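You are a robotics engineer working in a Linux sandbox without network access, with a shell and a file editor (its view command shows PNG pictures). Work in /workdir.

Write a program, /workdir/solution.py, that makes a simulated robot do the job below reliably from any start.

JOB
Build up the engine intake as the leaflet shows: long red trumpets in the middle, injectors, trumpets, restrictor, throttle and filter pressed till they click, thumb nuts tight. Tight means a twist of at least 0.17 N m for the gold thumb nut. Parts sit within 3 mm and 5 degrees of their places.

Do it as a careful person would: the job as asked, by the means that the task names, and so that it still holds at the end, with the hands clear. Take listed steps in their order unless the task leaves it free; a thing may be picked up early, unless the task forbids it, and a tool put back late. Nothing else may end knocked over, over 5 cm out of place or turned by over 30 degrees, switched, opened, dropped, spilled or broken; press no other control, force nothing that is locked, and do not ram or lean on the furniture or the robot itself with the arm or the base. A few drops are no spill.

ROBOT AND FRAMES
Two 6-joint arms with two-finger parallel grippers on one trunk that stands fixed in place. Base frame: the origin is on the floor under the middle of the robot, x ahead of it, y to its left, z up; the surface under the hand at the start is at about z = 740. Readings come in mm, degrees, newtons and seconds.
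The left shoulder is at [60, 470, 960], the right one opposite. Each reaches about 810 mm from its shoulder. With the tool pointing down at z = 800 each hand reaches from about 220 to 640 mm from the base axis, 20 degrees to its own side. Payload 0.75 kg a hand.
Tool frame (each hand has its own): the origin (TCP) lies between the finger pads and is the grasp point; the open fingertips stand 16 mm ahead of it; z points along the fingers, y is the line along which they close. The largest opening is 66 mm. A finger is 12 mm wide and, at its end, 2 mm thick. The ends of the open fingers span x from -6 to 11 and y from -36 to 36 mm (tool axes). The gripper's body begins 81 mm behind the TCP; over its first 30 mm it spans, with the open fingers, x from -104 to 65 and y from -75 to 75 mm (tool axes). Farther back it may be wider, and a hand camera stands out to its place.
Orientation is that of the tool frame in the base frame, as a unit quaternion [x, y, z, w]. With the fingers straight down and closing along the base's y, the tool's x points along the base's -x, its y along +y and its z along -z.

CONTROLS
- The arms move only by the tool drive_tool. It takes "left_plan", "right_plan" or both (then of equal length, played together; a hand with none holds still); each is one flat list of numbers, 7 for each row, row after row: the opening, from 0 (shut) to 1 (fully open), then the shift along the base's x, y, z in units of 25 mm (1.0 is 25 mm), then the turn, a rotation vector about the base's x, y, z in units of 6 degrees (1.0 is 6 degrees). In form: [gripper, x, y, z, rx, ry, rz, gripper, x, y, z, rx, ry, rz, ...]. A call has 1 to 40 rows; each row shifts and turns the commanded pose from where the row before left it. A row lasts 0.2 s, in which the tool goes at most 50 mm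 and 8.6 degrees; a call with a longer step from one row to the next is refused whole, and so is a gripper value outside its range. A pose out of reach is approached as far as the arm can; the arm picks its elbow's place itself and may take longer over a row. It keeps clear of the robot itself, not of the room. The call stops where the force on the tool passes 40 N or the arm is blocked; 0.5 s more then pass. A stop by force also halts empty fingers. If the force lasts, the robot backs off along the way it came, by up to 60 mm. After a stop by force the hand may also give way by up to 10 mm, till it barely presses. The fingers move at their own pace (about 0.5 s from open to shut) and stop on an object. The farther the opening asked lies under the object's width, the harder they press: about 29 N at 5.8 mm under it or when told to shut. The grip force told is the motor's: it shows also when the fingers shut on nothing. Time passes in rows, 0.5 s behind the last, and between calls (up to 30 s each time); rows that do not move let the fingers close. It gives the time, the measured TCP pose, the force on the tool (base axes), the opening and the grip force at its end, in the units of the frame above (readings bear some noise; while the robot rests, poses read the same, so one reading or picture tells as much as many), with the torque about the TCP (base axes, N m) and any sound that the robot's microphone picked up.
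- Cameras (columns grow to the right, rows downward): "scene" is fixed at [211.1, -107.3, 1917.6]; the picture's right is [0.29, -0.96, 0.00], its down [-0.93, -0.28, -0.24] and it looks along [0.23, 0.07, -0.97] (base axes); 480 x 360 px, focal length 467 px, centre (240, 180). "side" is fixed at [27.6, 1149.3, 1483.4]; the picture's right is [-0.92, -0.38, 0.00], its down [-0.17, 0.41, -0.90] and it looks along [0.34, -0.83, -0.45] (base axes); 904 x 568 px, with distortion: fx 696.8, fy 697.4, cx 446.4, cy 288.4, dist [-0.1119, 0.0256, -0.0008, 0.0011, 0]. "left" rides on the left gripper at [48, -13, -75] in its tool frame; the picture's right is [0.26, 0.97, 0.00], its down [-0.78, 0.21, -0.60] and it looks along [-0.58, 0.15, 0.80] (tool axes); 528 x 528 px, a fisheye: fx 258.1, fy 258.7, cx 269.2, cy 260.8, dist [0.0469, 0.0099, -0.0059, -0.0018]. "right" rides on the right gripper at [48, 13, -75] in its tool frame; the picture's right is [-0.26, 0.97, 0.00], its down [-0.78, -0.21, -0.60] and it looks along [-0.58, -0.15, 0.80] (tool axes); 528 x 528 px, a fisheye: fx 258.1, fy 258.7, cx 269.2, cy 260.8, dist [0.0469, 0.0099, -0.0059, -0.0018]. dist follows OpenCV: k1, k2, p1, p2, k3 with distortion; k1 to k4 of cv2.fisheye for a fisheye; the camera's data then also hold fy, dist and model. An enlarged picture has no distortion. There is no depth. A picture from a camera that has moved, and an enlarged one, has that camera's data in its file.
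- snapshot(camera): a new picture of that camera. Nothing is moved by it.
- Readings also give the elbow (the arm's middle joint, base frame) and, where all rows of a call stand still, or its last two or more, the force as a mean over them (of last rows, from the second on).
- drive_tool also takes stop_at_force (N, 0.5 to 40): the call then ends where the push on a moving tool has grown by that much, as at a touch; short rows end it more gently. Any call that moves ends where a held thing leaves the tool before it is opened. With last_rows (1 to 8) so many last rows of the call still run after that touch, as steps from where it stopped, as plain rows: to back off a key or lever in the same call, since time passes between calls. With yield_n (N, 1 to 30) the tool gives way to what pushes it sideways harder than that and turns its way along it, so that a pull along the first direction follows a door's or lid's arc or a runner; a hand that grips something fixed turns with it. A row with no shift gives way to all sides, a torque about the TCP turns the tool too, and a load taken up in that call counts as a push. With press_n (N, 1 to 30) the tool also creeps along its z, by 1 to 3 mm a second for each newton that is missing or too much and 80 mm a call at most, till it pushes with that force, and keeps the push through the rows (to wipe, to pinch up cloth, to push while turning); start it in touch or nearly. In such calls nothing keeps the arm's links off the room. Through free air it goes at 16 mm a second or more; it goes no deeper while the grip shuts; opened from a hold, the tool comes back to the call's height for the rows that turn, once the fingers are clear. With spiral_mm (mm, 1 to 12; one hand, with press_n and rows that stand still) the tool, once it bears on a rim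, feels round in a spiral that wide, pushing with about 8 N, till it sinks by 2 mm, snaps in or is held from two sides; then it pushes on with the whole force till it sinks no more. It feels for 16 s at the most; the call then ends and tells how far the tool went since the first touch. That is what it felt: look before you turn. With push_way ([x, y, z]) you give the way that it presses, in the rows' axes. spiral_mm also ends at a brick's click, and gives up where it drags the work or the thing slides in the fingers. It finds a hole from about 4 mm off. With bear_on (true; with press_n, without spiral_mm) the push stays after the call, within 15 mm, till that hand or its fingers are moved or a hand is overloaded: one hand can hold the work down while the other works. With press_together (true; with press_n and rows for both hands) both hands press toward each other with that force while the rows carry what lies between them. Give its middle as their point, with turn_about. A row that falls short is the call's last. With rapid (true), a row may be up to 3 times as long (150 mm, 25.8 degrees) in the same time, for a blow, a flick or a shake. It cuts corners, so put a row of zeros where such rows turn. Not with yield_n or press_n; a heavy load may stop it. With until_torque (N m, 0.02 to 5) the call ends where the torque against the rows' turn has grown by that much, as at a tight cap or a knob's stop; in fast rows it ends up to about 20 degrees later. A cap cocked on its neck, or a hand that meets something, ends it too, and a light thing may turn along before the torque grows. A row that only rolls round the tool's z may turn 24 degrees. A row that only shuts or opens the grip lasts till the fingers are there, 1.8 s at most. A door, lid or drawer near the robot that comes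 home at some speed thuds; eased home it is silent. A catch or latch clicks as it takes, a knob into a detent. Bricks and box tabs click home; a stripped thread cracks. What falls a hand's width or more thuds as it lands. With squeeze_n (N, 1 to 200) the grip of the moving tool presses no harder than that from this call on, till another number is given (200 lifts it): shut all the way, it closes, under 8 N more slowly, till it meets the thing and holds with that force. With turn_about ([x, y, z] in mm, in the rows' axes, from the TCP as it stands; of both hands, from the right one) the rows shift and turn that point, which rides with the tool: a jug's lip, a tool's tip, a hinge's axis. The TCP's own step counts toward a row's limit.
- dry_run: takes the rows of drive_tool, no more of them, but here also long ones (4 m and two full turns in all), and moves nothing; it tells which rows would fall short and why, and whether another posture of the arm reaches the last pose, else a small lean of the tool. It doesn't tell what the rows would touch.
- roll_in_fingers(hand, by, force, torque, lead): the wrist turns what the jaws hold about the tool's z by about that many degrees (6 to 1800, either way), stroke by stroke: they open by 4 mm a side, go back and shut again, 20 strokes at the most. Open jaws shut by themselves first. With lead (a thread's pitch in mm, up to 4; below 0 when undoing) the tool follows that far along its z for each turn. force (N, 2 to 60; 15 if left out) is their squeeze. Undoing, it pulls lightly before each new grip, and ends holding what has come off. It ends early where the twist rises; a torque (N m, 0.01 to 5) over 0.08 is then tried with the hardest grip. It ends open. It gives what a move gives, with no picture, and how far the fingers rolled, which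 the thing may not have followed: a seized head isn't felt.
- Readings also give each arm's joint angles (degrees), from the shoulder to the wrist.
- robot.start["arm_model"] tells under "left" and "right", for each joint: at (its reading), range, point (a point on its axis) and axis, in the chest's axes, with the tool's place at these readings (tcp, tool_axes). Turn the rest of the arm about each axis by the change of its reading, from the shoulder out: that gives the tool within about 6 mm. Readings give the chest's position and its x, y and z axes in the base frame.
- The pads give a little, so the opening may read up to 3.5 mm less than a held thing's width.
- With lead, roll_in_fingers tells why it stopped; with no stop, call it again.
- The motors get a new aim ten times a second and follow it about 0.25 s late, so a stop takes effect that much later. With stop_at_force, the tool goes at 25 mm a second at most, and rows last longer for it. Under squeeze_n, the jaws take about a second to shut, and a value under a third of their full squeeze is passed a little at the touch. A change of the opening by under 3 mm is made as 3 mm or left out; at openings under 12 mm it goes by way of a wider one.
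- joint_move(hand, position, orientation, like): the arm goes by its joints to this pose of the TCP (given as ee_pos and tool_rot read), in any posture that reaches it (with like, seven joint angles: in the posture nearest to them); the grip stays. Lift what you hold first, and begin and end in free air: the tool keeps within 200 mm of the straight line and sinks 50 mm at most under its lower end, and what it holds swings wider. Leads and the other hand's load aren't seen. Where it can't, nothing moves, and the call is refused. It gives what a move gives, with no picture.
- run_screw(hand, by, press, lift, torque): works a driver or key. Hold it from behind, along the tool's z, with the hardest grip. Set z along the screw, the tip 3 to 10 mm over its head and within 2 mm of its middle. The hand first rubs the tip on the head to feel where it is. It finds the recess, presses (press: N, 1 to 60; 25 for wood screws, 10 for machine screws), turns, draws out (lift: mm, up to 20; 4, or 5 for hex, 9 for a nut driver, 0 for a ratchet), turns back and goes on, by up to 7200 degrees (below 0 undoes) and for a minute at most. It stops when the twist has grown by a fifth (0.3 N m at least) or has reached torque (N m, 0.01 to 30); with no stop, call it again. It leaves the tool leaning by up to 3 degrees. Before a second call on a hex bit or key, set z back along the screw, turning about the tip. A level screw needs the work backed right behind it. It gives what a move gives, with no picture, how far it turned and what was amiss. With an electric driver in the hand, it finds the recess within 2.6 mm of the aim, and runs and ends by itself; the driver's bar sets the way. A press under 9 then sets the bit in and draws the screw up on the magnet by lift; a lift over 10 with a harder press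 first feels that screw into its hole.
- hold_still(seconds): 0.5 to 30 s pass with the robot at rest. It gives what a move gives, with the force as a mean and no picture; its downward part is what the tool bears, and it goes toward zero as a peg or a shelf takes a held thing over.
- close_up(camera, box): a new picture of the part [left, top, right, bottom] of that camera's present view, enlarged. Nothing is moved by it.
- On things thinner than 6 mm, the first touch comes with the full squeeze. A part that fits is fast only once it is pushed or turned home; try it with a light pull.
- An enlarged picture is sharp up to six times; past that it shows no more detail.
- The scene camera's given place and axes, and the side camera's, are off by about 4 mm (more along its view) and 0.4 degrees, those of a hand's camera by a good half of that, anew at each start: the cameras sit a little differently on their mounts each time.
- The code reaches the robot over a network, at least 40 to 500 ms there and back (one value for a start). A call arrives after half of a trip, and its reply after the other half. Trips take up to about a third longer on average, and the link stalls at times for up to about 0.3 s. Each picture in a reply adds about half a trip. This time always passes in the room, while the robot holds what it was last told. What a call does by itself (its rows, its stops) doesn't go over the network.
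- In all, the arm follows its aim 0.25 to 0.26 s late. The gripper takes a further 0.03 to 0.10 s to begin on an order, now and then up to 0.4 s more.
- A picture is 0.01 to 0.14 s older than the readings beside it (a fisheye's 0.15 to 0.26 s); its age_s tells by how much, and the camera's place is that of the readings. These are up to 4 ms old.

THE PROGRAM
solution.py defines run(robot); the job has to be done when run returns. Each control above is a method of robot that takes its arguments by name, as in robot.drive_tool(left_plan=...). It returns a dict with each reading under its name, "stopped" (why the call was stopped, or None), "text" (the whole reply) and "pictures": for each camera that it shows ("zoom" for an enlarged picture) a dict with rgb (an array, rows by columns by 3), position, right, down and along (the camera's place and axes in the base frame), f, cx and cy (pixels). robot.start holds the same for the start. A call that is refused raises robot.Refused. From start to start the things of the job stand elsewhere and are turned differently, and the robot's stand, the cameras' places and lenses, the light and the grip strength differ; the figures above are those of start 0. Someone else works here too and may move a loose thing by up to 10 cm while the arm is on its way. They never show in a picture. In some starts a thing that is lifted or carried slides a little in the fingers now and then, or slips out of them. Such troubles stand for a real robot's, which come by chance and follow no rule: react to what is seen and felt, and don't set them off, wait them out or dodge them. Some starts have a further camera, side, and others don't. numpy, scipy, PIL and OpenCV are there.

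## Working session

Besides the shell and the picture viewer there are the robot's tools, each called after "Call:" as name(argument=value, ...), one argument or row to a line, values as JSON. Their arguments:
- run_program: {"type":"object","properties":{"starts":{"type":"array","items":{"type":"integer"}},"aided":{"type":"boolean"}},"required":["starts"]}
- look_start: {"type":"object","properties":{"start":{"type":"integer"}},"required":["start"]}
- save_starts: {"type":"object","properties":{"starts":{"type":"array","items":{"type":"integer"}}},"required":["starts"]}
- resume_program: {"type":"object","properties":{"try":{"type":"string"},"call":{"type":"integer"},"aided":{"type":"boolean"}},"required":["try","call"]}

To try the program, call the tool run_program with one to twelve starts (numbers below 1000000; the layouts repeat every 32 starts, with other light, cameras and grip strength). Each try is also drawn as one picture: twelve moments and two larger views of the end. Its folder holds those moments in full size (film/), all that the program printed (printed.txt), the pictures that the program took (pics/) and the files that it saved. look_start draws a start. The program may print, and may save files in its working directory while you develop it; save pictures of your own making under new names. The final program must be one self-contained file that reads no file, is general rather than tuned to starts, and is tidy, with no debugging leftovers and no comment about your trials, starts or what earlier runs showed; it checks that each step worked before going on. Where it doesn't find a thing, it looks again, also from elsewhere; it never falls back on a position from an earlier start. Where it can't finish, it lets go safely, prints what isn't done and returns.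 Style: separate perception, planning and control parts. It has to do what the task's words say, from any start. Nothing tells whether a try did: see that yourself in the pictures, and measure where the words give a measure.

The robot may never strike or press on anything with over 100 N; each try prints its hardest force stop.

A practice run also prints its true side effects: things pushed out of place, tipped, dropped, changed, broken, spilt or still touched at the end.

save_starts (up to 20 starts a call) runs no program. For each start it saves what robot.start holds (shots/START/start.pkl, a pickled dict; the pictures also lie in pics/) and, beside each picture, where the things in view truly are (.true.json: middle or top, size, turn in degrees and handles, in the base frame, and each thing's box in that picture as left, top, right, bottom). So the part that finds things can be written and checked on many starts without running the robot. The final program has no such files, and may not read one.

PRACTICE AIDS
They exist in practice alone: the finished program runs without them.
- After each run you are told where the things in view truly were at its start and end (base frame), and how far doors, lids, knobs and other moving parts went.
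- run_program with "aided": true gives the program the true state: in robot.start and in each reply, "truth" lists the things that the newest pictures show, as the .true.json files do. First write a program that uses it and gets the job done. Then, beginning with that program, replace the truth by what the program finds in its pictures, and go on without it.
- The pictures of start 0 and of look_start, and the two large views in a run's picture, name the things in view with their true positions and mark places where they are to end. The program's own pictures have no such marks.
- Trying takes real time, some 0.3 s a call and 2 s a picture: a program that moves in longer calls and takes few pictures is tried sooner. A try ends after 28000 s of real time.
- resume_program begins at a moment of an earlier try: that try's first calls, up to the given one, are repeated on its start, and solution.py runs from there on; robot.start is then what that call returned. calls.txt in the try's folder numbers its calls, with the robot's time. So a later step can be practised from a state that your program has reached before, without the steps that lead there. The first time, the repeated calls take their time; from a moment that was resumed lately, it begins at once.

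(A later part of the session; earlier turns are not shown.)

```bash
cd /workdir && cat src/f_plan.py src/h_bench.py
```

```text
# ======================================================================================
# Planning
# ======================================================================================
LONGEST_REACH = 582.0
LEANS, FAN = np.arange(10, 56, 5) * DEG, np.arange(-90, 91, 10) * DEG
PICK_LIFT, RELAY_COST, LONGEST_STROKE = 40.0, 6.0, 150 * DEG
EASY_ELBOW, LOOSE_TOP = 60 * DEG, TABLE_Z + 78
JOINT_RANGE = np.array([[-100, -60, 36, -115, 16, -165], [100, 67, 150, 115, 120, 165]]) * DEG


class Grip:
    """How a kind is held: the height of the pinch on it, its width there, the headings of the tool
    in its frame (any if None), and its weight (N)."""

    def __init__(self, height, width, headings=None, weight=0.4, slack=12.0):
        self.height, self.width, self.weight = height, width, weight
        self.headings = None if headings is None else np.array(headings) * DEG
        self.opening = min(width + slack, FULL_OPENING)


GRIPS = {
    INJECTOR: Grip(33, 16, (-6, 0, 6)),
    PILLAR: Grip(40, 18),
    RAIL: Grip(12, 22, (-90, 90), 1.3),
    NUT: Grip(11.5, 22.5, weight=0.1),
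    SHORT: Grip(31, 52),
    LONG: Grip(45, 52),
    COVER: Grip(74.5, 46, range(-180, 180, 10), 3.3),
    RESTRICTOR: Grip(55, 43.5),
    THROTTLE: Grip(24, 45.5, [*range(40, 141, 10), *range(-140, -39, 10)], 0.9),
    FILTER: Grip(58, 44, slack=17),
}
# The kinds that click: the push (N) that the grip passes on without sliding, and for a push from above
# the height of the fingertips on the part and the opening on the way there and in the push.
PRESSES = {
    INJECTOR: (20, 44, 22, 0),
    SHORT: (8, 33.5, 36, 36),
    LONG: (8, 47.5, 36, 36),
    RESTRICTOR: (8, 56.5, 29, 29),
    THROTTLE: (8, 36.5, 23, 23),
    FILTER: (8, 63, 14, 14),
}


def ease(arm, T):
    """How far the joints stay from the ends of their useful range at a pose; negative if beyond."""
    q = arm.calibration.joints(T)
    return np.minimum(q - JOINT_RANGE[0], JOINT_RANGE[1] - q).min()


def stretch(arm, T):
    """How much straighter than is good the elbow is at a pose; there the friction shows as a large force."""
    return max(EASY_ELBOW - arm.calibration.joints(T)[2], 0)


def clearance(balls, poses, bodies, within, floor=TABLE_Z - 2):
    """For each pose, the least gap between balls that ride with it and the floor or the bodies."""
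    poses = np.reshape(poses, (-1, 4, 4))
    centres = balls[:, :3] @ poses[:, :3, :3].transpose(0, 2, 1) + poses[:, None, :3, 3]
    gaps = centres[..., 2] - floor
    low, high = centres.min((0, 1)), centres.max((0, 1))
    reach = within + balls[:, 3].max()
    for body in bodies:
        corners = np.vstack(bounding_corners(body))
        if (corners.min(0) - reach < high).all() and (corners.max(0) + reach > low).all():
            gaps = np.minimum(gaps, body.distance(centres, reach))
    return np.minimum((gaps - balls[:, 3]).min(1), within)


def load_balls(kind, in_tool):
    """Balls in the tool frame that mark the bottom and the top of a held thing."""
    grid = np.stack(np.meshgrid(*[np.linspace(a, b, int((b - a) / 14) + 2) for a, b in zip(kind.low[:2], kind.high[:2])],
                                [0, kind.height / 2]), -1).reshape(-1, 3)
    if not kind.period:
        grid[:, :2] /= np.maximum(length(grid[:, :2]) / kind.high[0], 1)[:, None]
    return np.c_[apply(in_tool, grid), np.zeros(len(grid))]


def natural_heading(arm, point):
    return np.arctan2(*(point - arm.shoulder)[1::-1])


def stance_costs(arm, point, headings, lean, grip, obstacles, lift):
    """What it costs to pinch at a point from each heading and to rise from there by `lift`: infinite
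    if it can't be done, otherwise low where the arm is at ease and the hand has room."""
    poses = [hand_pose(point, heading, lean) for heading in headings]
    eases = np.array([min(ease(arm, T), ease(arm, shifted(T, lift * UP))) for T in poses])
    costs = np.full(len(poses), np.inf)
    possible = np.flatnonzero(eases > 0)
    if len(possible):
        balls = hand_balls(grip.opening, arm.mount[:3, 3])
        balls[:, 3] += np.interp(-balls[:, 2], (-10, 70), (0, 4))
        column = [shifted(poses[k], rise * UP) for k in possible for rise in (0, 12, 25, 45)]
        room = clearance(balls, column, obstacles, 6.0).reshape(-1, 4).min(1)
        askew = wrap(np.asarray(headings)[possible] - natural_heading(arm, point))
        strain = np.array([max(stretch(arm, poses[k]), stretch(arm, shifted(poses[k], lift * UP))) for k in possible])
        costs[possible] = np.where(room > 0, (6 - room) ** 2 / 6 + 3 * np.exp(-eases[possible] / (6 * DEG))
                                   + (1 + grip.weight) * (strain / (14 * DEG)) ** 2
                                   + (askew / (60 * DEG)) ** 2 + ((lean - 22 * DEG) / (22 * DEG)) ** 2, np.inf)
    return costs


class Transfer:
    """How an arm takes a thing to a goal: the tool's poses at both ends, and the cost."""

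    def __init__(self, cost=np.inf, arm=None, thing=None, pick=None, place=None):
        self.cost, self.arm, self.thing, self.pick, self.place = cost, arm, thing, pick, place
        self.origin = None if thing is None else thing.T
        self.goal = None if thing is None else place @ inv(pick) @ thing.T


class Planner:
    """Plans transfers among things that stand still."""

    def __init__(self, arms, things, table):
        self.arms, self.things, self.table, self.known = arms, things, table, {}

    def stances(self, arm, thing, T, lift):
        """The pinch point on a thing at T, the headings to try, and their costs for each lean."""
        key = (arm.name, thing.kind.name, T.tobytes())
            grip, obstacles = GRIPS[thing.kind], [other for other in self.things if other is not thing]
            point = apply(T, (0, 0, grip.height))
            headings = natural_heading(arm, point) + FAN if grip.headings is None else yaw_of(T) + grip.headings
            costs = np.array([stance_costs(arm, point, headings, lean, grip, obstacles, lift) for lean in LEANS])
            self.known[key] = point, headings, costs

    def transfer(self, arm, thing, goal, lift, moved=None):
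        """The best way for this arm to take a thing (from the pose `moved`, if given) to a goal, which
        it has to enter from `lift` above."""
        source, here, picks = self.stances(arm, thing, thing.T if moved is None else moved, PICK_LIFT)
        best = Transfer()
        if np.isinf(picks).all():
            return best
        for turn in np.arange(0, 6.2, thing.kind.period or 7):
            target, there, places = self.stances(arm, thing, goal @ upright(0, 0, 0, turn), lift)
            if thing.kind.period:
                costs = picks + places
                lean, a = np.unravel_index(costs.argmin(), costs.shape)
                b = a
            else:
                lean = (picks.min(1) + places.min(1)).argmin()
                a, b = picks[lean].argmin(), places[lean].argmin()
            cost = picks[lean, a] + places[lean, b]
            if cost < best.cost:
                best = Transfer(cost, arm, thing, hand_pose(source, here[a], LEANS[lean]), hand_pose(target, there[b], LEANS[lean]))
        return best

    def resting_places(self, thing, arms):
        """Free poses on the table for a thing, those first that are handy for both of the arms."""
        obstacles = [other for other in self.things if other is not thing]
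        foot = load_balls(thing.kind, np.eye(4))[:, :3] + 8 * UP
        places = []
        for yaw in np.arange(0, thing.kind.period or 0.1, 15 * DEG if thing.kind.period == np.pi else 45 * DEG):
            poses = np.array([upright(x, y, TABLE_Z, yaw) for x in range(260, 560, 30) for y in range(-390, 391, 30)])
            points = foot @ poses[0, :3, :3].T + poses[:, None, :3, 3]
            room = np.min([body.distance(points, 45.0).min(1) for body in obstacles], 0)
            within = -self.table.distance(points).max(1)
            handy = sum(((length(poses[:, :2, 3] - arm.shoulder[:2]) - 500) / 130) ** 4 for arm in arms)
            places += [(h + ((45 - r) / 20) ** 2, T) for h, r, w, T in zip(handy, room, within, poses) if r > 14 and w > 15]
        return [T for _, T in sorted(places, key=lambda place: place[0])]

    def relay(self, thing, goal, lift):
        """The first leg of the best way to a goal on which the thing is set down once; it bears the whole cost."""
        easiest = lambda T, rise: min(self.arms, key=lambda arm: self.stances(arm, thing, T, rise)[2].min())
        first, second = easiest(thing.T, PICK_LIFT), easiest(goal, lift)
        best, tried = Transfer(), []
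        for T in self.resting_places(thing, (first, second)):
            if len(tried) >= (3 if np.isfinite(best.cost) else 25):
                break
            if all(length(twist_of(inv(T) @ other) / spread(55, 10)) > 1 for other in tried):
                tried.append(T)
                leg = self.transfer(first, thing, T, PICK_LIFT)
                if leg.cost < best.cost:
                    leg.cost += RELAY_COST + self.transfer(second, thing, goal, lift, T).cost
                    best = min(best, leg, key=lambda t: t.cost)
        return best

    def next_move(self, candidates, goal, lift):
        """The cheapest transfer that brings one of the candidates to the goal, or on its way there."""
        cheapest = lambda transfers: min(transfers, key=lambda t: t.cost)
        direct = cheapest(self.transfer(arm, thing, goal, lift) for thing in candidates for arm in self.arms)
        if direct.cost < RELAY_COST + 3 or candidates[0].kind is INJECTOR:
            return direct
        handiest = min(candidates, key=lambda t: min(self.stances(arm, t, t.T, PICK_LIFT)[2].min() for arm in self.arms))
        return cheapest([direct, self.relay(handiest, goal, lift)])


def polar(arm, T):
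    """A pose as the wrist's distance, bearing and height from the shoulder, the heading against that
    bearing, and the lean."""
    wrist = T[:3, 3] - T[:3, 2] * WRIST_TO_TCP - arm.shoulder
    bearing = np.arctan2(wrist[1], wrist[0])
    return np.array([length(wrist[:2]), bearing, wrist[2], wrap(heading_of(T) - bearing), lean_of(T)])


def from_polar(arm, numbers):
    distance, bearing, height, heading, lean = numbers
    distance = min(distance, np.sqrt(LONGEST_REACH ** 2 - height ** 2))
    R = rot_z(bearing + heading) @ rot_y(np.pi - lean)
    return pose(R, arm.shoulder + (distance * np.cos(bearing), distance * np.sin(bearing), height) + R[:, 2] * WRIST_TO_TCP)


def unfolded(arm, numbers):
    """The pose for polar numbers, with the lean lessened as far as needed to keep the wrist bent."""
    numbers = np.array(numbers)
    while True:
        T = from_polar(arm, numbers)
        q = arm.calibration.joints(T)
        if numbers[4] < 0 or (q[4] > JOINT_RANGE[0, 4] - 2 * DEG and abs(q[3]) < JOINT_RANGE[1, 3] + 5 * DEG):
            return T
        numbers[4] -= 1 * DEG


def sweep(arm, A, B, step, turn_step):
    """Poses from A (left out) to B on a way that swings about the shoulder."""
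    a, b = polar(arm, A), polar(arm, B)
    way = [unfolded(arm, a + (b - a) * t) for t in np.linspace(0, 1, 9)]
    count = int(np.ceil(sum(max(length(Q[:3, 3] - P[:3, 3]) / step, length(rotvec(Q[:3, :3] @ P[:3, :3].T)) / turn_step)
                            for P, Q in zip(way, way[1:]))))
    return [unfolded(arm, a + (b - a) * k / count) for k in range(1, count)] + [B]


def plan_route(arm, goal, balls, obstacles):
    """The corners of a way to the goal: up, across above all that stands or may stand there, and down."""
    start, best = arm.tool, (-np.inf, None)
    raised = lambda T, z: unfolded(arm, polar(arm, shifted(T, (z - T[2, 3]) * UP)))
    at_ends = min(clearance(balls, [start, goal], obstacles, 20.0).min() - 1.0, 15.0)
    top = max(start[2, 3], goal[2, 3])
    for corners in [[goal]] + [[raised(start, z), raised(goal, z), goal] for z in np.arange(top, top + 240, 25)]:
        across, upright_leg = (15.0, LOOSE_TOP - 10), (min(at_ends, 3.0), TABLE_Z - 2)
        needs = [across] if len(corners) == 1 else [upright_leg, across, upright_leg]
        spare = min(clearance(balls, sweep(arm, A, B, 12.0, 5 * DEG), obstacles, 20.0, floor).min() - need
                    for A, B, (need, floor) in zip([start] + corners, corners, needs))
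        if spare >= 0:
            return corners
        best = max(best, (spare, corners), key=lambda entry: entry[0])
    return best[1]


def plan_strokes(arms, nut, obstacles):
    """The arm, the lean and the first and last heading for the best strokes that screw a nut down."""
    grip, options = GRIPS[NUT], []
    point = apply(nut, (0, 0, grip.height))
    for arm, lean in itertools.product(arms, np.arange(0, 56, 5) * DEG):
        headings = natural_heading(arm, point) + np.arange(90, -91, -5) * DEG
        free = np.isfinite(stance_costs(arm, point, headings, lean, grip, obstacles, 14))
        strains = np.array([stretch(arm, hand_pose(point, heading, lean)) for heading in headings])
        for strain in np.arange(0, 21, 4) * DEG:
            for a, b in np.flatnonzero(np.diff(np.r_[0, free & (strains <= strain), 0])).reshape(-1, 2):
                span = min(headings[a] - headings[b - 1], LONGEST_STROKE)
                merit = np.log(span + 1e-6) - lean / (80 * DEG) - (strain / (16 * DEG)) ** 2
                options.append((merit, arm, lean, (headings[a] + headings[b - 1]) / 2, span))
    if not options:
        raise Trouble("no hand can get at the nut")
    _, arm, lean, middle, span = max(options, key=lambda option: option[0])
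    return arm, lean, middle + span / 2, middle - span / 2


# ======================================================================================
# Perception: what is where
# ======================================================================================
LOOSE_KINDS = (RAIL, RACK, COVER, SHORT, LONG, RESTRICTOR, NUT, FILTER, THROTTLE, PILLAR)
SEEN = 0.36   # the least support of a fit that counts


class Bench:
    """What is known of the things on the table, and the looks that keep it up to date."""

    def __init__(self, robot):
        self.robot = robot
        self.things, self.jig, self.leaflet, self.table = [], None, None, None

    def others(self, *left_out):
        return [thing for thing in self.things if thing not in left_out]

    def loose(self, kind):
        return [thing for thing in self.things if thing.kind is kind and thing.seat is None]

    def occupant(self, seat):
        return next((thing for thing in self.things if thing.seat is seat), None)

    def scene_view(self):
        whole = View.of(self.robot.start["pictures"]["scene"])
        tile = whole.size / 3 + 2
        area = whole.project(np.array([(x, y, TABLE_Z) for x in np.arange(220, 800, 20) for y in np.arange(-540, 541, 20)], float))
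        tiles = []
        for corner in itertools.product(*[np.linspace(0, size - side, 3) for size, side in zip(whole.size, tile)]):
            if ((area > corner) & (area < corner + tile)).all(1).any():
                box = [float(v) for v in (*corner, *(corner + tile))]
                tiles.append(View.of(self.robot.close_up(camera="scene", box=box)["pictures"]["zoom"]))
        return plan_view(tiles)

    def survey(self):
        """Finds the loose things anew, and at first the fixed ones. The arms have to be out of the way."""
        survey = Survey(self.scene_view())
        if self.jig is None:
            self.jig = next(iter(survey.find(JIG, [], 1)), None)
            if self.jig is None:
                raise Mishap("the jig wasn't found")
            self.table, self.leaflet = survey.table_top(), survey.find_leaflet(self.jig)
        self.things = [self.jig, self.leaflet] + [thing for thing in self.things if thing.seat]
        for kind in LOOSE_KINDS:
            missing = kind.count - sum(thing.kind is kind for thing in self.things)
            self.things += survey.find(kind, self.things, missing) if missing else []
        for rack in self.loose(RACK):
            self.things += survey.find_injectors(rack)

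    def sight_jig(self, arm, shift, turn_deg):
        """Learns from a look at the jig where the hand truly is."""
        view, q = arm.look()
        tool = arm.calibration.tool(q)
        hiders = [fingers(tool, arm.opening)] + self.others(self.jig)
        fit = EdgeFitter(view, JIG.solids, self.jig.T, spread(shift, turn_deg), pivot=tool, hiders=hiders, step=2.0).run(5)
        if fit.support > SEEN:
            arm.calibration.learn(q, fit, self.jig.T)

    def inspect(self, arm, thing, sigma, around=None, radius=None):
        """Fits a thing that the hand is above."""
        kind = thing.kind
        view, q = arm.look(apply(thing.T, around or (0, 0, kind.height / 2)), radius or length(kind.high - kind.low) / 2 + 2.5 * sigma[0])
        hiders = [fingers(arm.calibration.tool(q), arm.opening)] + self.others(thing)
        return EdgeFitter(view, kind.solids, thing.T, sigma, hiders=hiders).run()

    def check_load(self, arm):
        """Looks how the load lies in the fingers."""
        kind = arm.load.kind
        for doubt in (1, 3):
            view, q = arm.look(apply(arm.tool @ arm.in_tool, (0, 0, kind.height / 2)), length(kind.high - kind.low) / 2 + 6 * doubt)
            tool = arm.calibration.tool(q)
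            hiders = [fingers(tool, arm.opening)] + self.others(arm.load)
            fit = EdgeFitter(view, kind.solids, tool @ arm.in_tool, spread((2, 1, 2), (1.5, 3, 1.5)) * doubt,
                             pivot=tool @ pose(p=PINCH), hiders=hiders).run()
            if fit.support > SEEN:
                arm.in_tool, arm.load.T = inv(tool) @ fit.T, fit.T
                return
        raise Mishap(f"the {kind.name} doesn't show in the fingers")

    def find_seat(self, arm, seat):
        """Where a seat is, after a look at the part that takes it."""
        goal = self.jig.T @ seat.T
        for host in (thing for thing in self.things if thing.kind is seat.host):
            mouth = (0, 0, host.kind.height)
            fit = self.inspect(arm, host, spread((1.5, 1.5, 1.5), (0.3, 0.3, 0.5 if host.kind.period else 0)), mouth, 45)
            if fit.support > SEEN:
                goal = shifted(goal, apply(fit.T, mouth) - apply(self.jig.T @ host.seat.T, mouth))
        return goal

    def check_seated(self, arm, part):
        """Looks at a part that was set on the jig; returns how far it stands above its seat."""
        goal, turn = self.jig.T @ part.seat.T, 5 if part.kind is NUT else 2 if part.kind.period else 0
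        for doubt in (1, 2):
            fit = self.inspect(arm, part, spread((1.2, 1.2, 2), (0.6, 0.6, turn)) * doubt)
            off = inv(goal) @ fit.T
            if fit.support > SEEN and length(off[:2, 3]) < 3.5 and off[2, 3] < part.seat.rest + 3.5 and tilt_of(off) < 4 * DEG:
                part.T = upright(*fit.T[:3, 3], yaw_of(fit.T))
                return off[2, 3]
        part.seat = None
        raise Mishap(f"the {part.kind.name} isn't in its place")
```

```bash
cd /workdir && cat src/d_vision.py src/e_survey.py
```

```text
# ======================================================================================
# Perception: pictures and the fitting of shapes to their edges
# ======================================================================================
class View:
    """A picture with its lens; T is the camera's pose."""

    def __init__(self, rgb, T, focal, centre, fisheye=None):
        self.rgb, self.T, self.fisheye = rgb, T, fisheye
        self.focal, self.centre = np.array(focal, float), np.array(centre, float)
        self.size = np.array(rgb.shape[1::-1])
        self._slopes, self._fields = None, {}

    @classmethod
    def of(cls, picture):
        """The view of a picture as the robot gives it."""
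        axes = Rotation.from_matrix(np.c_[picture["right"], picture["down"], picture["along"]]).as_matrix()
        fisheye = np.array(picture["dist"]) if picture.get("model") == "fisheye" else None
        centre = np.array([picture["cx"], picture["cy"]]) - (0.5 if fisheye is None else 0.0)
        return cls(picture["rgb"], pose(axes, picture["position"]), (picture["f"], picture.get("fy", picture["f"])), centre, fisheye)

    def shrunk(self, factor):
        size = np.round(self.size * factor).astype(int)
        scale = size / self.size
        return View(cv2.resize(self.rgb, tuple(size), interpolation=cv2.INTER_AREA), self.T, self.focal * scale,
                    (self.centre + 0.5) * scale - 0.5, self.fisheye)

    def matrix(self):
        return np.array([[self.focal[0], 0, self.centre[0]], [0, self.focal[1], self.centre[1]], [0, 0, 1]])

    def pixels(self, P):
        """Where points in the camera's frame show."""
        if self.fisheye is None:
            return P[..., :2] / np.maximum(P[..., 2:], 1e-3) * self.focal + self.centre
        r = length(P[..., :2]) + 1e-9
        angle = np.minimum(np.arctan2(r, P[..., 2]), 1.4)
        bent = angle * np.polyval(np.r_[self.fisheye[::-1], 1], angle ** 2)
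        return P[..., :2] * (bent / r)[..., None] * self.focal + self.centre

    def project(self, points):
        return self.pixels(apply(inv(self.T), points))

    def contains(self, uv, margin=5):
        inside = ((uv > margin) & (uv < self.size - 1 - margin)).all(-1)
        if self.fisheye is not None:
            inside &= length((uv - self.centre) / self.focal) < 1.11
        return inside

    def slopes(self):
        """The gradient of the light along u and along v, and the gain that makes it a contrast."""
        if self._slopes is None:
            light = cv2.GaussianBlur(((self.rgb.astype(np.float32) + 6) / 128) ** 2.2, (0, 0), 0.8)
            level = cv2.GaussianBlur(light.mean(2), (0, 0), 3.0)[..., None]
            grey = light.mean(2, keepdims=True)
            light = grey + 1.4 * (light - grey)
            self._slopes = [cv2.Scharr(light, cv2.CV_32F, 1 - k, k) / 32 for k in (0, 1)] + [58 * level ** -0.7]
        return self._slopes

    def field(self, blur):
        """Edge strength (0 to 1) times exp(2i * the direction of the edge's normal)."""
        if 0 not in self._fields:
            du, dv, gain = self.slopes()
            du, dv = du * gain, dv * gain
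            uu, vv, uv = (du * du).mean(2), (dv * dv).mean(2), (du * dv).mean(2)
            self._fields[0] = np.dstack([uu - vv, 2 * uv]) / (uu + vv + EDGE_CONTRAST ** 2)[..., None]
        if blur not in self._fields:
            self._fields[blur] = cv2.GaussianBlur(self._fields[0], (0, 0), blur)
        return self._fields[blur].view(np.complex64)[..., 0]


EDGE_CONTRAST = 3.0
SIGHT_STEPS = np.r_[0.8, 1.6, np.arange(2.5, 30, 1.6), np.arange(30, 200, 3.0)]


def unhidden(points, eye, bodies):
    """Which points can be seen from the eye."""
    rays = eye - points
    far = length(rays)
    way = points[:, None] + (rays / far[:, None])[:, None] * np.minimum(SIGHT_STEPS, far[:, None] - 5)[..., None]
    seen = np.ones(len(points), bool)
    for body in bodies:
        if seen.any():
            seen[seen] = body.distance(way[seen], 0.0).min(1) > -0.25
    return seen


class Fit:
    """A shape fitted to a picture. T is its pose, support the share of its edges that lie on
    edges of the picture, and info the inverse covariance of T in the frame of the search."""

    def __init__(self, T, support=0.0, count=0, info=np.zeros((6, 6)), twist=np.zeros(6)):
        self.T, self.support, self.count, self.info, self.twist = T, support, count, info, twist


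class EdgeFitter:
    """Finds the pose of solids near a guess. The pose may differ from the guess by a twist in
    the frame `pivot`, with the standard deviations `sigma`."""

    def __init__(self, view, solids, guess, sigma, pivot=None, hiders=(), riders=(), step=None, keep=None):
        self.view, self.solids, self.guess, self.sigma = view, solids, guess, np.maximum(sigma, 1e-6)
        self.pivot = guess if pivot is None else pivot
        self.hiders, self.riders, self.keep = list(hiders), riders, keep
        self.step = step or 3.5 * length(view.T[:3, 3] - guess[:3, 3]) / view.focal[0]

    def pose_at(self, twist):
        return self.pivot @ nudge(twist) @ inv(self.pivot) @ self.guess

    def sample(self, twist):
        """Picks the edge points that show at this twist; tells whether there are enough."""
        T, eye = self.pose_at(twist), self.view.T[:3, 3]
        found = [e for solid in self.solids for e in solid.edges(apply(inv(T), eye), self.step)]
        points, tangents = (np.vstack(part) for part in zip(*found))
        world = apply(T, points)
        shown = self.view.contains(self.view.project(world))
        if self.keep is not None:
            shown &= self.keep(world)
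        carried = [Body(body.solids, T @ inv(self.guess) @ body.T) for body in self.riders]
        shown[shown] = unhidden(world[shown], eye, self.hiders + [Body(self.solids, T)] + carried)
        self.points, self.tangents = points[shown], tangents[shown]
        return len(self.points) >= 8

    def image(self, twist):
        """The pixels of the edge points, their normals, and the pixels' change per sigma."""
        to_camera = inv(self.view.T)
        local = apply(inv(self.pivot) @ self.guess, self.points)
        at = lambda t, P: self.view.pixels(apply(to_camera @ self.pivot @ nudge(t), P))
        uv = at(twist, local)
        along = at(twist, local + 0.1 * self.tangents @ (inv(self.pivot) @ self.guess)[:3, :3].T) - uv
        normals = np.c_[along[:, 1], -along[:, 0]] / (length(along)[:, None] + 1e-9)
        change = np.stack([(at(twist + 1e-3 * s, local) - uv) * 1e3 for s in np.diag(self.sigma)], -1)
        return uv, normals, change

    def candidates(self, twist, reach, blur, count):
        """The best-scoring twists on a grid; reach is in pixels, or None for the whole prior."""
        uv, normals, change = self.image(twist)
        thin = np.linspace(0, len(uv) - 1, min(len(uv), 260)).astype(int)
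        uv, normals, change = uv[thin], normals[thin], change[thin]
        across = np.einsum("nk,nkj->nj", normals, change)
        ways = np.linalg.svd(across, full_matrices=False)[2]
        gains = ((across @ ways.T) ** 4).mean(0) ** 0.25
        spans = 2.6 * gains if reach is None else np.minimum(2.6 * gains, reach)
        while np.prod(2 * np.floor(spans / (1.4 * blur) + 0.4) + 1) > 16000:
            blur = round(blur * 1.25, 1)
        ticks = [np.arange(-n, n + 1) * 1.4 * blur / g for n, g in zip(np.floor(spans / (1.4 * blur) + 0.4), gains + 1e-9)]
        grid = np.stack(np.meshgrid(*ticks), -1).reshape(-1, 6) @ ways
        grid = grid[length(grid + twist / self.sigma) < max(3.4, length(twist / self.sigma) + 0.1)]
        u, v = (np.clip((uv[:, k] + 0.5 + grid @ change[:, k].T).astype(int), 0, self.view.size[k] - 1) for k in (0, 1))
        turn = ((normals[:, 0] - 1j * normals[:, 1]) ** 2).astype(np.complex64)
        score = (self.view.field(blur)[v, u] @ turn).real / len(uv)
        score *= np.exp(-0.012 * ((grid + twist / self.sigma) ** 2).sum(1))
        best = []
        for _ in range(count):
            k = score.argmax()
            if np.isfinite(score[k]):
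                best.append(twist + grid[k] * self.sigma)
                score[length((grid - grid[k]) @ ways.T * gains) < 2.5 * blur] = -np.inf
        return best, blur

    def offsets(self, uv, normals, window):
        """For each point the distance along its normal to the likeliest edge, and its weight."""
        t = np.arange(-2.5 * window - 1, 2.5 * window + 1.01, 0.5)
        where = (uv[:, None] + t[:, None] * normals[:, None]).astype(np.float32)
        du, dv, gain = (cv2.remap(s, where, None, cv2.INTER_CUBIC) for s in self.view.slopes())
        across = length(du * normals[:, None, :1] + dv * normals[:, None, 1:]) / np.sqrt(3)
        along = length(du * normals[:, None, 1:] - dv * normals[:, None, :1]) / np.sqrt(3)
        middle = across[:, 1:-1]
        peak = (middle >= across[:, :-2]) & (middle > across[:, 2:]) & (middle > 1.8 * along[:, 1:-1])
        contrast = np.abs(middle * gain[:, 1:-1])
        strength = peak * contrast ** 2 / (contrast ** 2 + EDGE_CONTRAST ** 2)
        k = (strength * contrast ** 0.3 * np.exp(-0.5 * (t[1:-1] / window) ** 2)).argmax(1)
        rows = np.arange(len(uv))
        a, b, c = (across[rows, k + j] for j in range(3))
        return t[k + 1] + 0.25 * np.clip((a - c) / np.minimum(a - 2 * b + c, -1e-6), -1, 1), strength[rows, k]

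    def polish(self, twist, windows):
        for window in windows:
            uv, normals, change = self.image(twist)
            gap, strength = self.offsets(uv, normals, window)
            J = np.einsum("nk,nkj->nj", normals, change)
            now, move = twist / self.sigma, np.zeros(6)
            for _ in range(3):
                miss = gap - J @ move
                weight = strength / (1 + (miss / (0.6 * window)) ** 2) ** 2
                weight *= min(0.5, 120 / len(uv)) / window ** 2
                info = J.T @ (weight[:, None] * J)
                move = np.linalg.solve(info + np.eye(6), J.T @ (weight * gap) - now)
            twist = twist + move * self.sigma
        support = np.mean(strength * np.exp(-0.5 * (miss / 0.8) ** 2))
        return Fit(self.pose_at(twist), support, len(uv), info / np.outer(self.sigma, self.sigma), twist)

    def run(self, tries=4):
        if not self.sample(np.zeros(6)):
            return Fit(self.guess)
        merit = lambda fit: fit.support * np.exp(-0.012 * length(fit.twist / self.sigma) ** 2)
        starts, first_blur = self.candidates(np.zeros(6), None, 1.5, tries)
        fits = []
        for twist in starts:
            blur = first_blur
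            if not self.sample(twist):
                continue
            while blur > 1.5:
                (twist,), blur = self.candidates(twist, 1.3 * blur, max(1.5, round(blur / 2, 1)), 1)
            fits.append(self.polish(twist, (2.0, 1.5, 1.0)))
        if not fits or not self.sample(max(fits, key=merit).twist):
            return Fit(self.guess)
        best = self.polish(max(fits, key=merit).twist, (1.0,))
        if tries > 1:
            _, ways = np.linalg.eigh(best.info * np.outer(self.sigma, self.sigma))
            across = np.einsum("nk,nkj->nj", *self.image(best.twist)[1:])
            for way in ways.T:
                size = 4.0 / (np.abs(across @ way).max() + 1e-9)
                for step in (-size, size) if size < 2.5 else ():
                    best = max(best, self.polish(best.twist + step * way * self.sigma, (2.0, 1.5, 1.0)), key=merit)
        return self.polish(best.twist, (1.0, 0.8)) if self.sample(best.twist) else Fit(self.guess)


def best_turn(view, thing, hiders):
    """The pose of a thing with a round body, turned about its axis to where its other solids fit best."""
    body, *details = thing.solids
    scores = []
    for turn in np.arange(-180, 180, 4) * DEG:
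        fitter = EdgeFitter(view, details, thing.T @ upright(0, 0, 0, turn), np.zeros(6), hiders=[Body([body], thing.T), *hiders], step=1.0)
        if fitter.sample(np.zeros(6)):
            uv, normals, _ = fitter.image(np.zeros(6))
            u, v = np.round(uv).astype(int).T
            scores.append(((view.field(1.5)[v, u] @ (normals[:, 0] - 1j * normals[:, 1]) ** 2).real / np.sqrt(len(uv)), turn))
    return thing.T @ upright(0, 0, 0, max(scores, default=(0, 0))[1])


# ======================================================================================
# Perception: the table as the scene camera shows it
# ======================================================================================
WORK_AREA = np.array([[200.0, -600.0], [820.0, 600.0]])
LOOKING_DOWN = np.array([[0.0, -1.0, 0.0], [-1.0, 0.0, 0.0], [0.0, 0.0, -1.0]])


def painted(rgb, paint):
    """Which pixels have a hue in the given range and at least the given saturation."""
    hue, saturation, _ = cv2.split(cv2.cvtColor(rgb.astype(np.float32) / 255, cv2.COLOR_RGB2HSV))
    return ((hue - paint[0]) % 360 <= paint[1] - paint[0]) & (saturation >= paint[2])


def plan_view(tiles, mm_per_pixel=0.8):
    """Joins enlarged pictures of one camera into a picture that looks straight down."""
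    T = pose(LOOKING_DOWN, tiles[0].T[:3, 3])
    focal = (T[2, 3] - TABLE_Z) / mm_per_pixel
    spanned = apply(inv(T), [(*corner, TABLE_Z + z) for corner in WORK_AREA for z in (0, 80)])
    spanned = spanned[:, :2] / spanned[:, 2:] * focal
    width, height = np.ptp(spanned, axis=0).astype(int) // 2 * 2
    view = View(np.zeros((height, width, 3), np.uint8), T, (focal, focal), -spanned.min(0))
    for tile in tiles:
        warp = tile.matrix() @ tile.T[:3, :3].T @ LOOKING_DOWN @ np.linalg.inv(view.matrix())
        warped = lambda image, how: cv2.warpPerspective(image, warp, (width, height), flags=how | cv2.WARP_INVERSE_MAP)
        inside = warped(np.pad(np.ones(tile.size[::-1] - 4, np.uint8), 2), cv2.INTER_NEAREST) > 0
        view.rgb[inside] = warped(tile.rgb, cv2.INTER_CUBIC)[inside]
    return view


def bounding_corners(body):
    boxes = [np.array(list(itertools.product(*zip(s.low, s.high)))) for s in body.solids]
    return [apply(body.T, s.corners if isinstance(s, Hull) else box) for s, box in zip(body.solids, boxes)]


class Survey:
    """Finds things that stand on the table in a picture that looks straight down."""

    def __init__(self, view):
        self.view = view
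        self.field = view.field(2.0)[::2, ::2]
        self.colours = cv2.GaussianBlur(view.rgb, (0, 0), 0.8)[::2, ::2]
        red, green, blue = cv2.split(cv2.GaussianBlur(view.rgb, (0, 0), 1.2).astype(np.float32) + 1)
        greenness = (2 * green - red - blue) / (red + green + blue)
        self.greenness = greenness / np.median(greenness[green > 1])
        top = cv2.morphologyEx(np.uint8(self.greenness[::2, ::2] > 0.6), cv2.MORPH_OPEN, np.ones((9, 9), np.uint8))
        outline = max(cv2.findContours(top, cv2.RETR_EXTERNAL, cv2.CHAIN_APPROX_SIMPLE)[0], key=cv2.contourArea)
        self.table = cv2.fillConvexPoly(np.zeros_like(top), cv2.convexHull(outline), 1)

    def on_table(self, cell, height=0.0):
        """The point at a height above the table that shows in a cell."""
        ray = LOOKING_DOWN @ np.r_[(2 * np.array(cell) - self.view.centre) / self.view.focal, 1]
        return self.view.T[:3, 3] + ray * (self.view.T[2, 3] - TABLE_Z - height)

    def table_top(self):
        corners = np.array([self.on_table(cell)[:2] for cell in cv2.convexHull(cv2.findNonZero(self.table))[:, 0]])
        return Slab(corners[ConvexHull(corners).vertices], -1000, 3000)

    def clear_of(self, bodies):
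        """Which cells show the table and none of the bodies."""
        clear = self.table.copy()
        for body in bodies:
            for corners in bounding_corners(body):
                cv2.fillConvexPoly(clear, cv2.convexHull((self.view.project(corners) / 2).astype(np.int32)), 0)
        return clear

    def stencil(self, kind, yaw):
        """The edges of the kind's face, as they would show in the field, and the area within them."""
        below = upright(*self.view.T[:2, 3], TABLE_Z, yaw)
        points, tangents = (np.vstack(a) for a in zip(*[e for s in kind.solids for e in s.edges(1000 * UP, 1.4)]))
        level = np.abs(points[:, 2] - kind.face) < 1
        cells = np.round((self.view.project(apply(below, points[level])) - self.view.centre) / 2).astype(int)
        along = tangents[level] @ below[:3, :3].T @ LOOKING_DOWN
        half = np.abs(cells).max(0)
        edges, area = np.zeros(2 * half[::-1] + 1, np.complex64), np.zeros(2 * half[::-1] + 1, np.float32)
        np.add.at(edges, tuple((cells + half).T[::-1]), (along[:, 1] - 1j * along[:, 0]) ** 2 / len(cells))
        cv2.fillConvexPoly(area, cv2.convexHull((cells + half).astype(np.int32)), 1)
        return edges, area / area.sum()

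    def guesses(self, kind, known, most):
        """The poses at which the kind's face fits best."""
        slide = lambda image, stencil: cv2.filter2D(np.float32(image), -1, np.float32(stencil), borderType=cv2.BORDER_CONSTANT)
        yaws = np.arange(-90, 90, 3) * DEG if kind.period == np.pi else np.arange(-8, 9, 2) * DEG if kind is JIG else [0.0]
        colour = None if kind.paint is None else painted(self.colours, kind.paint)
        scores = []
        for yaw in yaws:
            edges, area = self.stencil(kind, yaw)
            score = slide(self.field.real, edges.real) + slide(self.field.imag, edges.imag)
            scores.append(score if colour is None else score * np.minimum(slide(colour, area) * 3, 1))
        score, turn = np.max(scores, 0) * self.clear_of(known), np.argmax(scores, 0)
        for _ in range(most):
            row, column = np.unravel_index(score.argmax(), score.shape)
            if score[row, column] < 0.08:
                break
            yield upright(*self.on_table((column, row), kind.face)[:2], TABLE_Z, yaws[turn[row, column]])
            cv2.circle(score, (int(column), int(row)), int(kind.high[0]), 0, -1)

    def find(self, kind, known, count):
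        """Up to `count` things of a kind that are not among the known ones."""
        sigma = spread((2, 2, 0.5), (0, 0, 1.5 if kind.high[1] > 100 else 0))
        fits = [EdgeFitter(self.view, kind.solids, guess, sigma, hiders=known).run(1)
                for guess in self.guesses(kind, known, count + 3)]
        fits.sort(key=lambda fit: -fit.support)
        found = [Thing(kind, fit.T) for fit in fits[:count] if fit.support > 0.3]
        return [Thing(kind, best_turn(self.view, thing, [])) for thing in found] if kind is THROTTLE else found

    def paint_share(self, thing, radius, height):
        """How much of a disc about a thing's axis shows in the thing's colour."""
        points = np.vstack([ring_samples(0, 0, height, share * radius, 1.0)[0] for share in (0.5, 0.75, 1.0)])
        u, v = np.clip(self.view.project(apply(thing.T, points)) + 0.5, 0, self.view.size - 1).astype(int).T
        return painted(self.view.rgb[v, u][None], thing.kind.paint).mean()

    def find_injectors(self, rack):
        slots = [Thing(INJECTOR, rack.T @ pose(p=(0, y, RACK_FLOOR_Z))) for y in RACK_SLOTS_Y]
        return [injector for injector in slots if self.paint_share(injector, 8, 32) > 0.1]

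    def find_leaflet(self, jig):
        """The leaflet is fitted to the border of the green table top, so that its print doesn't count."""
        grey = np.clip((self.greenness - 0.45) * 400, 0, 120) + 60
        view = View(np.dstack([grey] * 3).astype(np.uint8), self.view.T, self.view.focal, self.view.centre)
        shown = lambda points: (points[:, 0] < WORK_AREA[1, 0] - 10) & (points[:, 2] < TABLE_Z + 150)
        fit = EdgeFitter(view, LEAFLET.solids, jig.T @ pose(p=(150, 0, 0)), spread((35, 35, 0.5), (0, 0, 7)), keep=shown).run(6)
        return Thing(LEAFLET, fit.T)
```

```bash
cd /workdir && cat dev/hooks.py dev/xlib.py dev/x8.py dev/x9.py dev/m1.py dev/sh.py; ls runs
```

```text
# ---------------- development hooks (never part of the final program)
import pickle, time, os, sys, traceback
np.set_printoptions(precision=2, suppress=True, linewidth=200)
class Spy:
    def __init__(s, robot, first=0):
        s._r=robot; s.start=robot.start; s.Refused=robot.Refused; s.n=first; s.clock=0; s.log=[]; s.out=open('log.txt','w'); s.fits=0; s.t0=time.time()
    def __getattr__(s, name):
        f=getattr(s._r,name)
        def call(**kw):
            s.n+=1
            r=f(**kw); s.clock=r.get('clock',s.clock)
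            s.log.append((s.n,name,kw,{k:v for k,v in r.items() if k!='pictures'}))
            extra=[l.replace('tool went since the first touch','went') for l in r['text'].split('\n') if not l.startswith(('left','right','clock','chest','stopped','stops so'))] if name not in('snapshot','close_up') else []
            if r.get('stopped') or extra: say('  !',name if name!='drive_tool' else '',{k:v for k,v in kw.items() if 'plan' not in k and k!='push_way'},(r.get('stopped') or '').replace('the commanded pose is now the measured one','CMD=MEAS').replace('it sank and bears again, or is held from two sides','SANK').replace('stopped in ',''),extra)
            return r
        return call
SPY=None
def say(*a):
    print('%4d %6.1f'%(SPY.n,SPY.clock),*a,file=SPY.out,flush=True)
def picture(view,fitter=None,fit=None,s=1):
    im=cv2.resize(view.rgb,None,fx=s,fy=s,interpolation=cv2.INTER_CUBIC)
    if fitter is not None and len(getattr(fitter,'points',()))>0:
        uv,n,_=fitter.image(fit.twist); gap,st=fitter.offsets(uv,n,0.8)
        for p,g,w in zip(uv,gap,st):
            cv2.circle(im,tuple(np.round(((p+0.5)*s-0.5)*16).astype(int)),12,(0,255,0) if abs(g)<0.8 and w>0.4 else (255,0,255),-1,cv2.LINE_AA,4)
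    return im
_run=EdgeFitter.run
def _spy_run(self,*a,**k):
    t=time.time(); f=_run(self,*a,**k)
    if self.view.T[2,3]<1500:
        name=next((k.name for k in ALL_KINDS if k.solids is self.solids),'mix').replace(' ','_')
        SPY.fits+=1; os.makedirs('fits',exist_ok=True); tag='fits/%04d_%03d_%s'%(SPY.n,SPY.fits,name)
        cv2.imwrite(tag+'.jpg',picture(self.view,self,f)[...,::-1])
        dump_fit(tag,self,f,name)
        say('  fit',name,'sup %.2f n %d'%(f.support,f.count),f.twist/spread(1,1),'%.1fs'%(time.time()-t))
    return f
def dump_fit(tag,F,f,name):
    v=F.view
    pickle.dump(dict(rgb=cv2.imencode('.png',v.rgb)[1],T=v.T,focal=v.focal,centre=v.centre,fisheye=v.fisheye,name=name,guess=F.guess,sigma=F.sigma,pivot=F.pivot,fit=f.T,step=F.step,
        hiders=[(h.kind.name,h.T) if hasattr(h,'kind') else ([s.corners for s in h.solids if hasattr(s,'corners')],h.T) for h in F.hiders]),open(tag+'.pkl','wb'))
EdgeFitter.run=_spy_run
ALL_KINDS=[v for v in list(globals().values()) if isinstance(v,Kind)]
def plain(o):
    if isinstance(o,Kind): return ('KIND',o.name)
    return None
class _P(pickle.Pickler):
    def persistent_id(s,o):
        if isinstance(o,Kind): return 'K:'+o.name
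        if isinstance(o,Spy): return 'robot'
        if isinstance(o,type) and globals().get(o.__name__) is o and o.__module__==Kind.__module__: return 'C:'+o.__name__
        for k in ALL_KINDS:
            if o is k.solids: return 'S:'+k.name
class _U(pickle.Unpickler):
    def persistent_load(s,p):
        if p=='robot': return SPY
        if p[0]=='C': return globals()[p[2:]]
        k=next(k for k in ALL_KINDS if k.name==p[2:]); return k if p[0]=='K' else k.solids
def checkpoint(job,name):
    SPY.hold_still(seconds=0.5)
    _P(open('cp_%s.pkl'%name,'wb')).dump((SPY.n,job,FIRST)); say('CHECKPOINT',name)
def restore(path):
    global FIRST
    n,job,FIRST=_U(open(path,'rb')).load(); SPY.n=n; r=SPY.start; SPY.start=FIRST
    for a in job.arms: a.take(r)
    return job
def run(robot):
    global SPY,FIRST
    SPY=Spy(robot); FIRST=robot.start
    try: main(SPY)
    except Exception: say(traceback.format_exc()); print(traceback.format_exc()[-900:])
    finally: pickle.dump(SPY.log,open('calls.pkl','wb')); print('real %.0fs'%(time.time()-SPY.t0))
def keep(view,name):
    os.makedirs('keep',exist_ok=True); cv2.imwrite('keep/%04d_%s.png'%(SPY.n,name),view.rgb[...,::-1])
    pickle.dump((view.T,view.focal,view.centre,view.fisheye),open('keep/%04d_%s.pkl'%(SPY.n,name),'wb'))
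def side_zoom(X,half,name):
    p=SPY.start['pictures'].get('side')
    if p is None: return
    v=View.of(p); P=apply(inv(v.T),X); x=P[:2]/P[2]; r2=x@x; uv=x*(1+p['dist'][0]*r2+p['dist'][1]*r2*r2)*v.focal+v.centre; h=half*v.focal[0]/P[2]
    keep(View.of(SPY.close_up(camera='side',box=[float(a) for a in (uv[0]-h,uv[1]-h*.63,uv[0]+h,uv[1]+h*.63)])['pictures']['zoom']),name)
JOB=None; SEAT=None
def state(arm,tag=''):
    T=arm.tool; say(tag,arm.name[0],'pinch',apply(inv(JOB.bench.jig.T),apply(T,PINCH)).round(1),'h %.0f l %.0f'%(heading_of(T)/DEG,lean_of(T)/DEG),'F',arm.force.round(),'Mz',arm.moment[2],'open',arm.opening)
def rel(T,seat):
    D=inv(JOB.bench.jig.T@seat.T)@T; return np.r_[D[:3,3],D[0,2]/DEG,D[1,2]/DEG,wrap(yaw_of(D),seat.kind.period or 7)/DEG*bool(seat.kind.period)].round(1)
def where(arm,seat,tag):
    say(tag,'off',rel(arm.tool@arm.in_tool,seat),'F',arm.force.round(),'open',arm.opening)
def truth(name,near=None):
    r=SPY.log[-1][3].get('truth')
    if r is None: return ''
    r=r['things'] if isinstance(r,dict) else r
    L=[t for t in r if name in t['name']]
    if near is not None and L: L=[min(L,key=lambda t:length(np.array(t['centre'])-near))]
    return ['T %s z%s yaw %s tilt %s'%(t['centre'][:2],t.get('foot_top_z'),t.get('yaw'),t.get('tilt')) for t in L]
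TRUE_NAME={'fuel rail':'fuel rail','thumb nut':'nut','short trumpet':'short','long trumpet':'long','plenum cover':'cover','air filter':'filter'}
def true_of(thing,T=None): return truth(TRUE_NAME.get(thing.kind.name,thing.kind.name),apply(thing.T if T is None else T,(0,0,thing.kind.height/2)))
def after(cls,name,hook,before=None):
    f=getattr(cls,name)
    def g(s,*a,**k):
        if before: before(s,*a,**k)
        r=f(s,*a,**k)
        if hook: hook(r,s,*a,**k)
        return r
    setattr(cls,name,g)
def _seat(s,seat):
    global SEAT,JOB
    SEAT=seat; JOB=s; say('=====',seat.kind.name,seat.T[:3,3])
def _mis(self,*a):
    Exception.__init__(self,*a); say('MISHAP',*a); print(SPY.n,'MISHAP',*a)
Mishap.__init__=_mis
after(Job,'install',None,_seat)
after(Planner,'next_move',lambda m,s,*a: say('PLAN','%.1f'%m.cost,*((m.arm.name,'lean %.0f pick %.0f place %.0f'%(lean_of(m.pick)/DEG,heading_of(m.pick)/DEG,heading_of(m.place)/DEG),m.thing.T[:2,3].round(),m.goal[:3,3].round()) if m.arm else ())))
after(Job,'hover',lambda g,s,m,seat:(say('goal',rel(g,seat)) if seat.host else 0,where(m.arm,seat,'hover')))
after(Job,'lower',lambda r,s,arm,goal,*a:where(arm,SEAT,'low %s'%r) if goal[2,3]>TABLE_Z+8 else say('down',arm.offset(goal).round(1)))
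after(Arm,'feel_for_hole',lambda r,arm:where(arm,SEAT,'FELT'))
after(Arm,'push',lambda r,arm,force,*a,**k: (where(arm,SEAT,'push %d'%force) if arm.load else state(arm,'PUSH %d'%force)) if force else None)
after(Bench,'check_load',lambda r,s,arm,*a:say('load',twist_of(inv(pose(p=PINCH))@arm.in_tool@pose(p=(0,0,GRIPS[arm.load.kind].height)))[:3].round(1),'tilt %.1f'%(tilt_of(arm.load.T)/DEG),'open',arm.opening,*true_of(arm.load)))
after(Bench,'inspect',lambda f,s,arm,thing,*a: say('SEEN',thing.kind.name,'%.2f'%f.support,rel(f.T,thing.seat),*true_of(thing,f.T)) if thing.seat else None)
after(Bench,'survey',lambda r,s: say('SURVEY',{k.name[:5]:len(s.loose(k)) for k in (INJECTOR,*LOOSE_KINDS)}))
after(Arm,'swing',lambda r,arm,*a,**k: state(arm,'swung') if k else None)
_ps=plan_strokes
def plan_strokes(*a):
    r=_ps(*a); say('STROKES',r[0].name,np.array(r[1:])/DEG); return r
def steps(job,first=0,last=10):
    global JOB
    JOB=job
    try:
        for name,seats in LEAFLET_STEPS[first:last]:
            job.do_step(name,seats); checkpoint(job,name.replace(' ','_'))
    except Trouble as t: say('TROUBLE',t); print('TROUBLE',t)
    job.empty_hands(); print('done',len(job.done),'clock',SPY.clock)
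def main(robot):
    job=Job(robot); job.prepare(); checkpoint(job,'cal'); steps(job)
def main(robot):
    global DITHER
    job=Job(robot); job.look_round(); rng=np.random.default_rng(0); out=[]
    for arm,P,h,l in ((job.arms[0],[424,-18,900.],-6,45),(job.arms[1],[520,-60,920.],40,30)):
        job.make_room(arm)
        T0=hand_pose(np.array(P),h*DEG,l*DEG); job.travel(arm,shifted(T0,30*UP),20)
        for trial in range(20):
            d=(1.5,3)[trial%2]; DITHER=np.eye(6)[5]*d*DEG
            T=shifted(T0,rng.normal(size=3)*3); arm.slide(shifted(T,16*UP+rng.normal(size=3)*1.5),8)
            def miss(G):
                e=apply(arm.tool,PINCH)-apply(G,PINCH); w=jacobian(arm.q)[:3,1]; return np.r_[(e-w/w[2]*e[2])[:2],e[2]]
            time.sleep(3); H=arm.above(T,5.5)
            arm.slide(H,5); e0=miss(H); n=SPY.n
            arm.settle(H,0.6,2.5); e1=miss(H); n=SPY.n-n
            arm.dip(5.5+e1[2]+3); e2=miss(T)
            out.append((arm.name,d,e0,n,e1,e2))
    pickle.dump(out,open('id.pkl','wb'))
    for name in ('left','right'):
        for d in (1.5,3):
            r=[o for o in out if o[:2]==(name,d)]; f=lambda k:'%s+-%s'%(np.mean([o[k] for o in r],0).round(1),np.std([o[k] for o in r],0).round(1))
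            print(name,d,f(2),np.mean([o[3] for o in r]),f(4),f(5))
from vis import *
def calls(run,name):
    L=pickle.load(open(f'/workdir/runs/{run}/calls.pkl','rb')); sh=np.array([60,470.*(1 if name=='left' else -1),960])
    out=[]; cmd=None; last=None
    for n,f,kw,r in L:
        if name+'_ee_pos' not in r: continue
        T=pose(Rotation.from_quat(r[name+'_tool_rot']).as_matrix(),np.array(r[name+'_ee_pos'])-sh); q=joint_angles(T)
        if cmd is None: cmd=T; last=q; continue
        rows=np.reshape(kw.get(name+'_plan',[]),(-1,7))
        if not len(rows): continue
        path=[joint_angles(cmd)]
        for w in rows: cmd=pose(rot_of(w[4:]*6*DEG)@cmd[:3,:3],cmd[:3,3]+25*w[1:4]); path.append(joint_angles(cmd))
        if r['stopped']: cmd=T
        out.append(dict(n=n,q=q,q0=last,c=joint_angles(cmd),c0=path[0],path=np.array(path),stopped=r['stopped'],rows=len(rows),F=np.array(r[name+'_force']),M=np.array(r[name+'_moment']),T=T,cmd=cmd,opening=r[name+'_opening'])); last=q
    return out
if __name__=='__main__':
    for d in calls(sys.argv[1],sys.argv[2]):
        if int(sys.argv[3])<=d['n']<=int(sys.argv[4]):
            print(d['n'],d['rows'],'dc',(d['c']-d['c0'])/DEG,'dq',(d['q']-d['q0'])/DEG,'q-c',(d['q']-d['c'])/DEG,'S' if d['stopped'] else '')
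import sys,glob,cv2,numpy as np
# usage: sh.py ncols scale files...
n=int(sys.argv[1]); s=float(sys.argv[2]); F=[f for a in sys.argv[3:] for f in sorted(glob.glob(a))]
ims=[]
for f in F:
    im=cv2.imread(f); im=cv2.resize(im,None,fx=s*528/im.shape[0],fy=s*528/im.shape[0],interpolation=cv2.INTER_AREA if s<1 else cv2.INTER_CUBIC)
    cv2.putText(im,f.split('/')[-1][:-4],(3,14),0,.45,(0,255,255)); ims.append(im)
h=max(i.shape[0] for i in ims); w=max(i.shape[1] for i in ims)
W=np.zeros((h*((len(ims)+n-1)//n),w*min(n,len(ims)),3),np.uint8)
for k,i in enumerate(ims): W[h*(k//n):h*(k//n)+i.shape[0],w*(k%n):w*(k%n)+i.shape[1]]=i
cv2.imwrite('/workdir/tmp/a.png',W); print(len(ims),W.shape)
002_start0
003_start2
004_start0
005_start0
006_start0
007_start0
007_start1
007_start10
007_start11
007_start2
007_start3
007_start4
007_start5
007_start6
007_start7
007_start8
007_start9
008_start0
009_start0
009_start1
009_start2
010_start0
011_start0
012_start0
013_start0
014_start0
015_start0
016_start0
017_start0
018_start0
019_start0
020_start0
020_start1
021_start1
022_start1
023_start1
```

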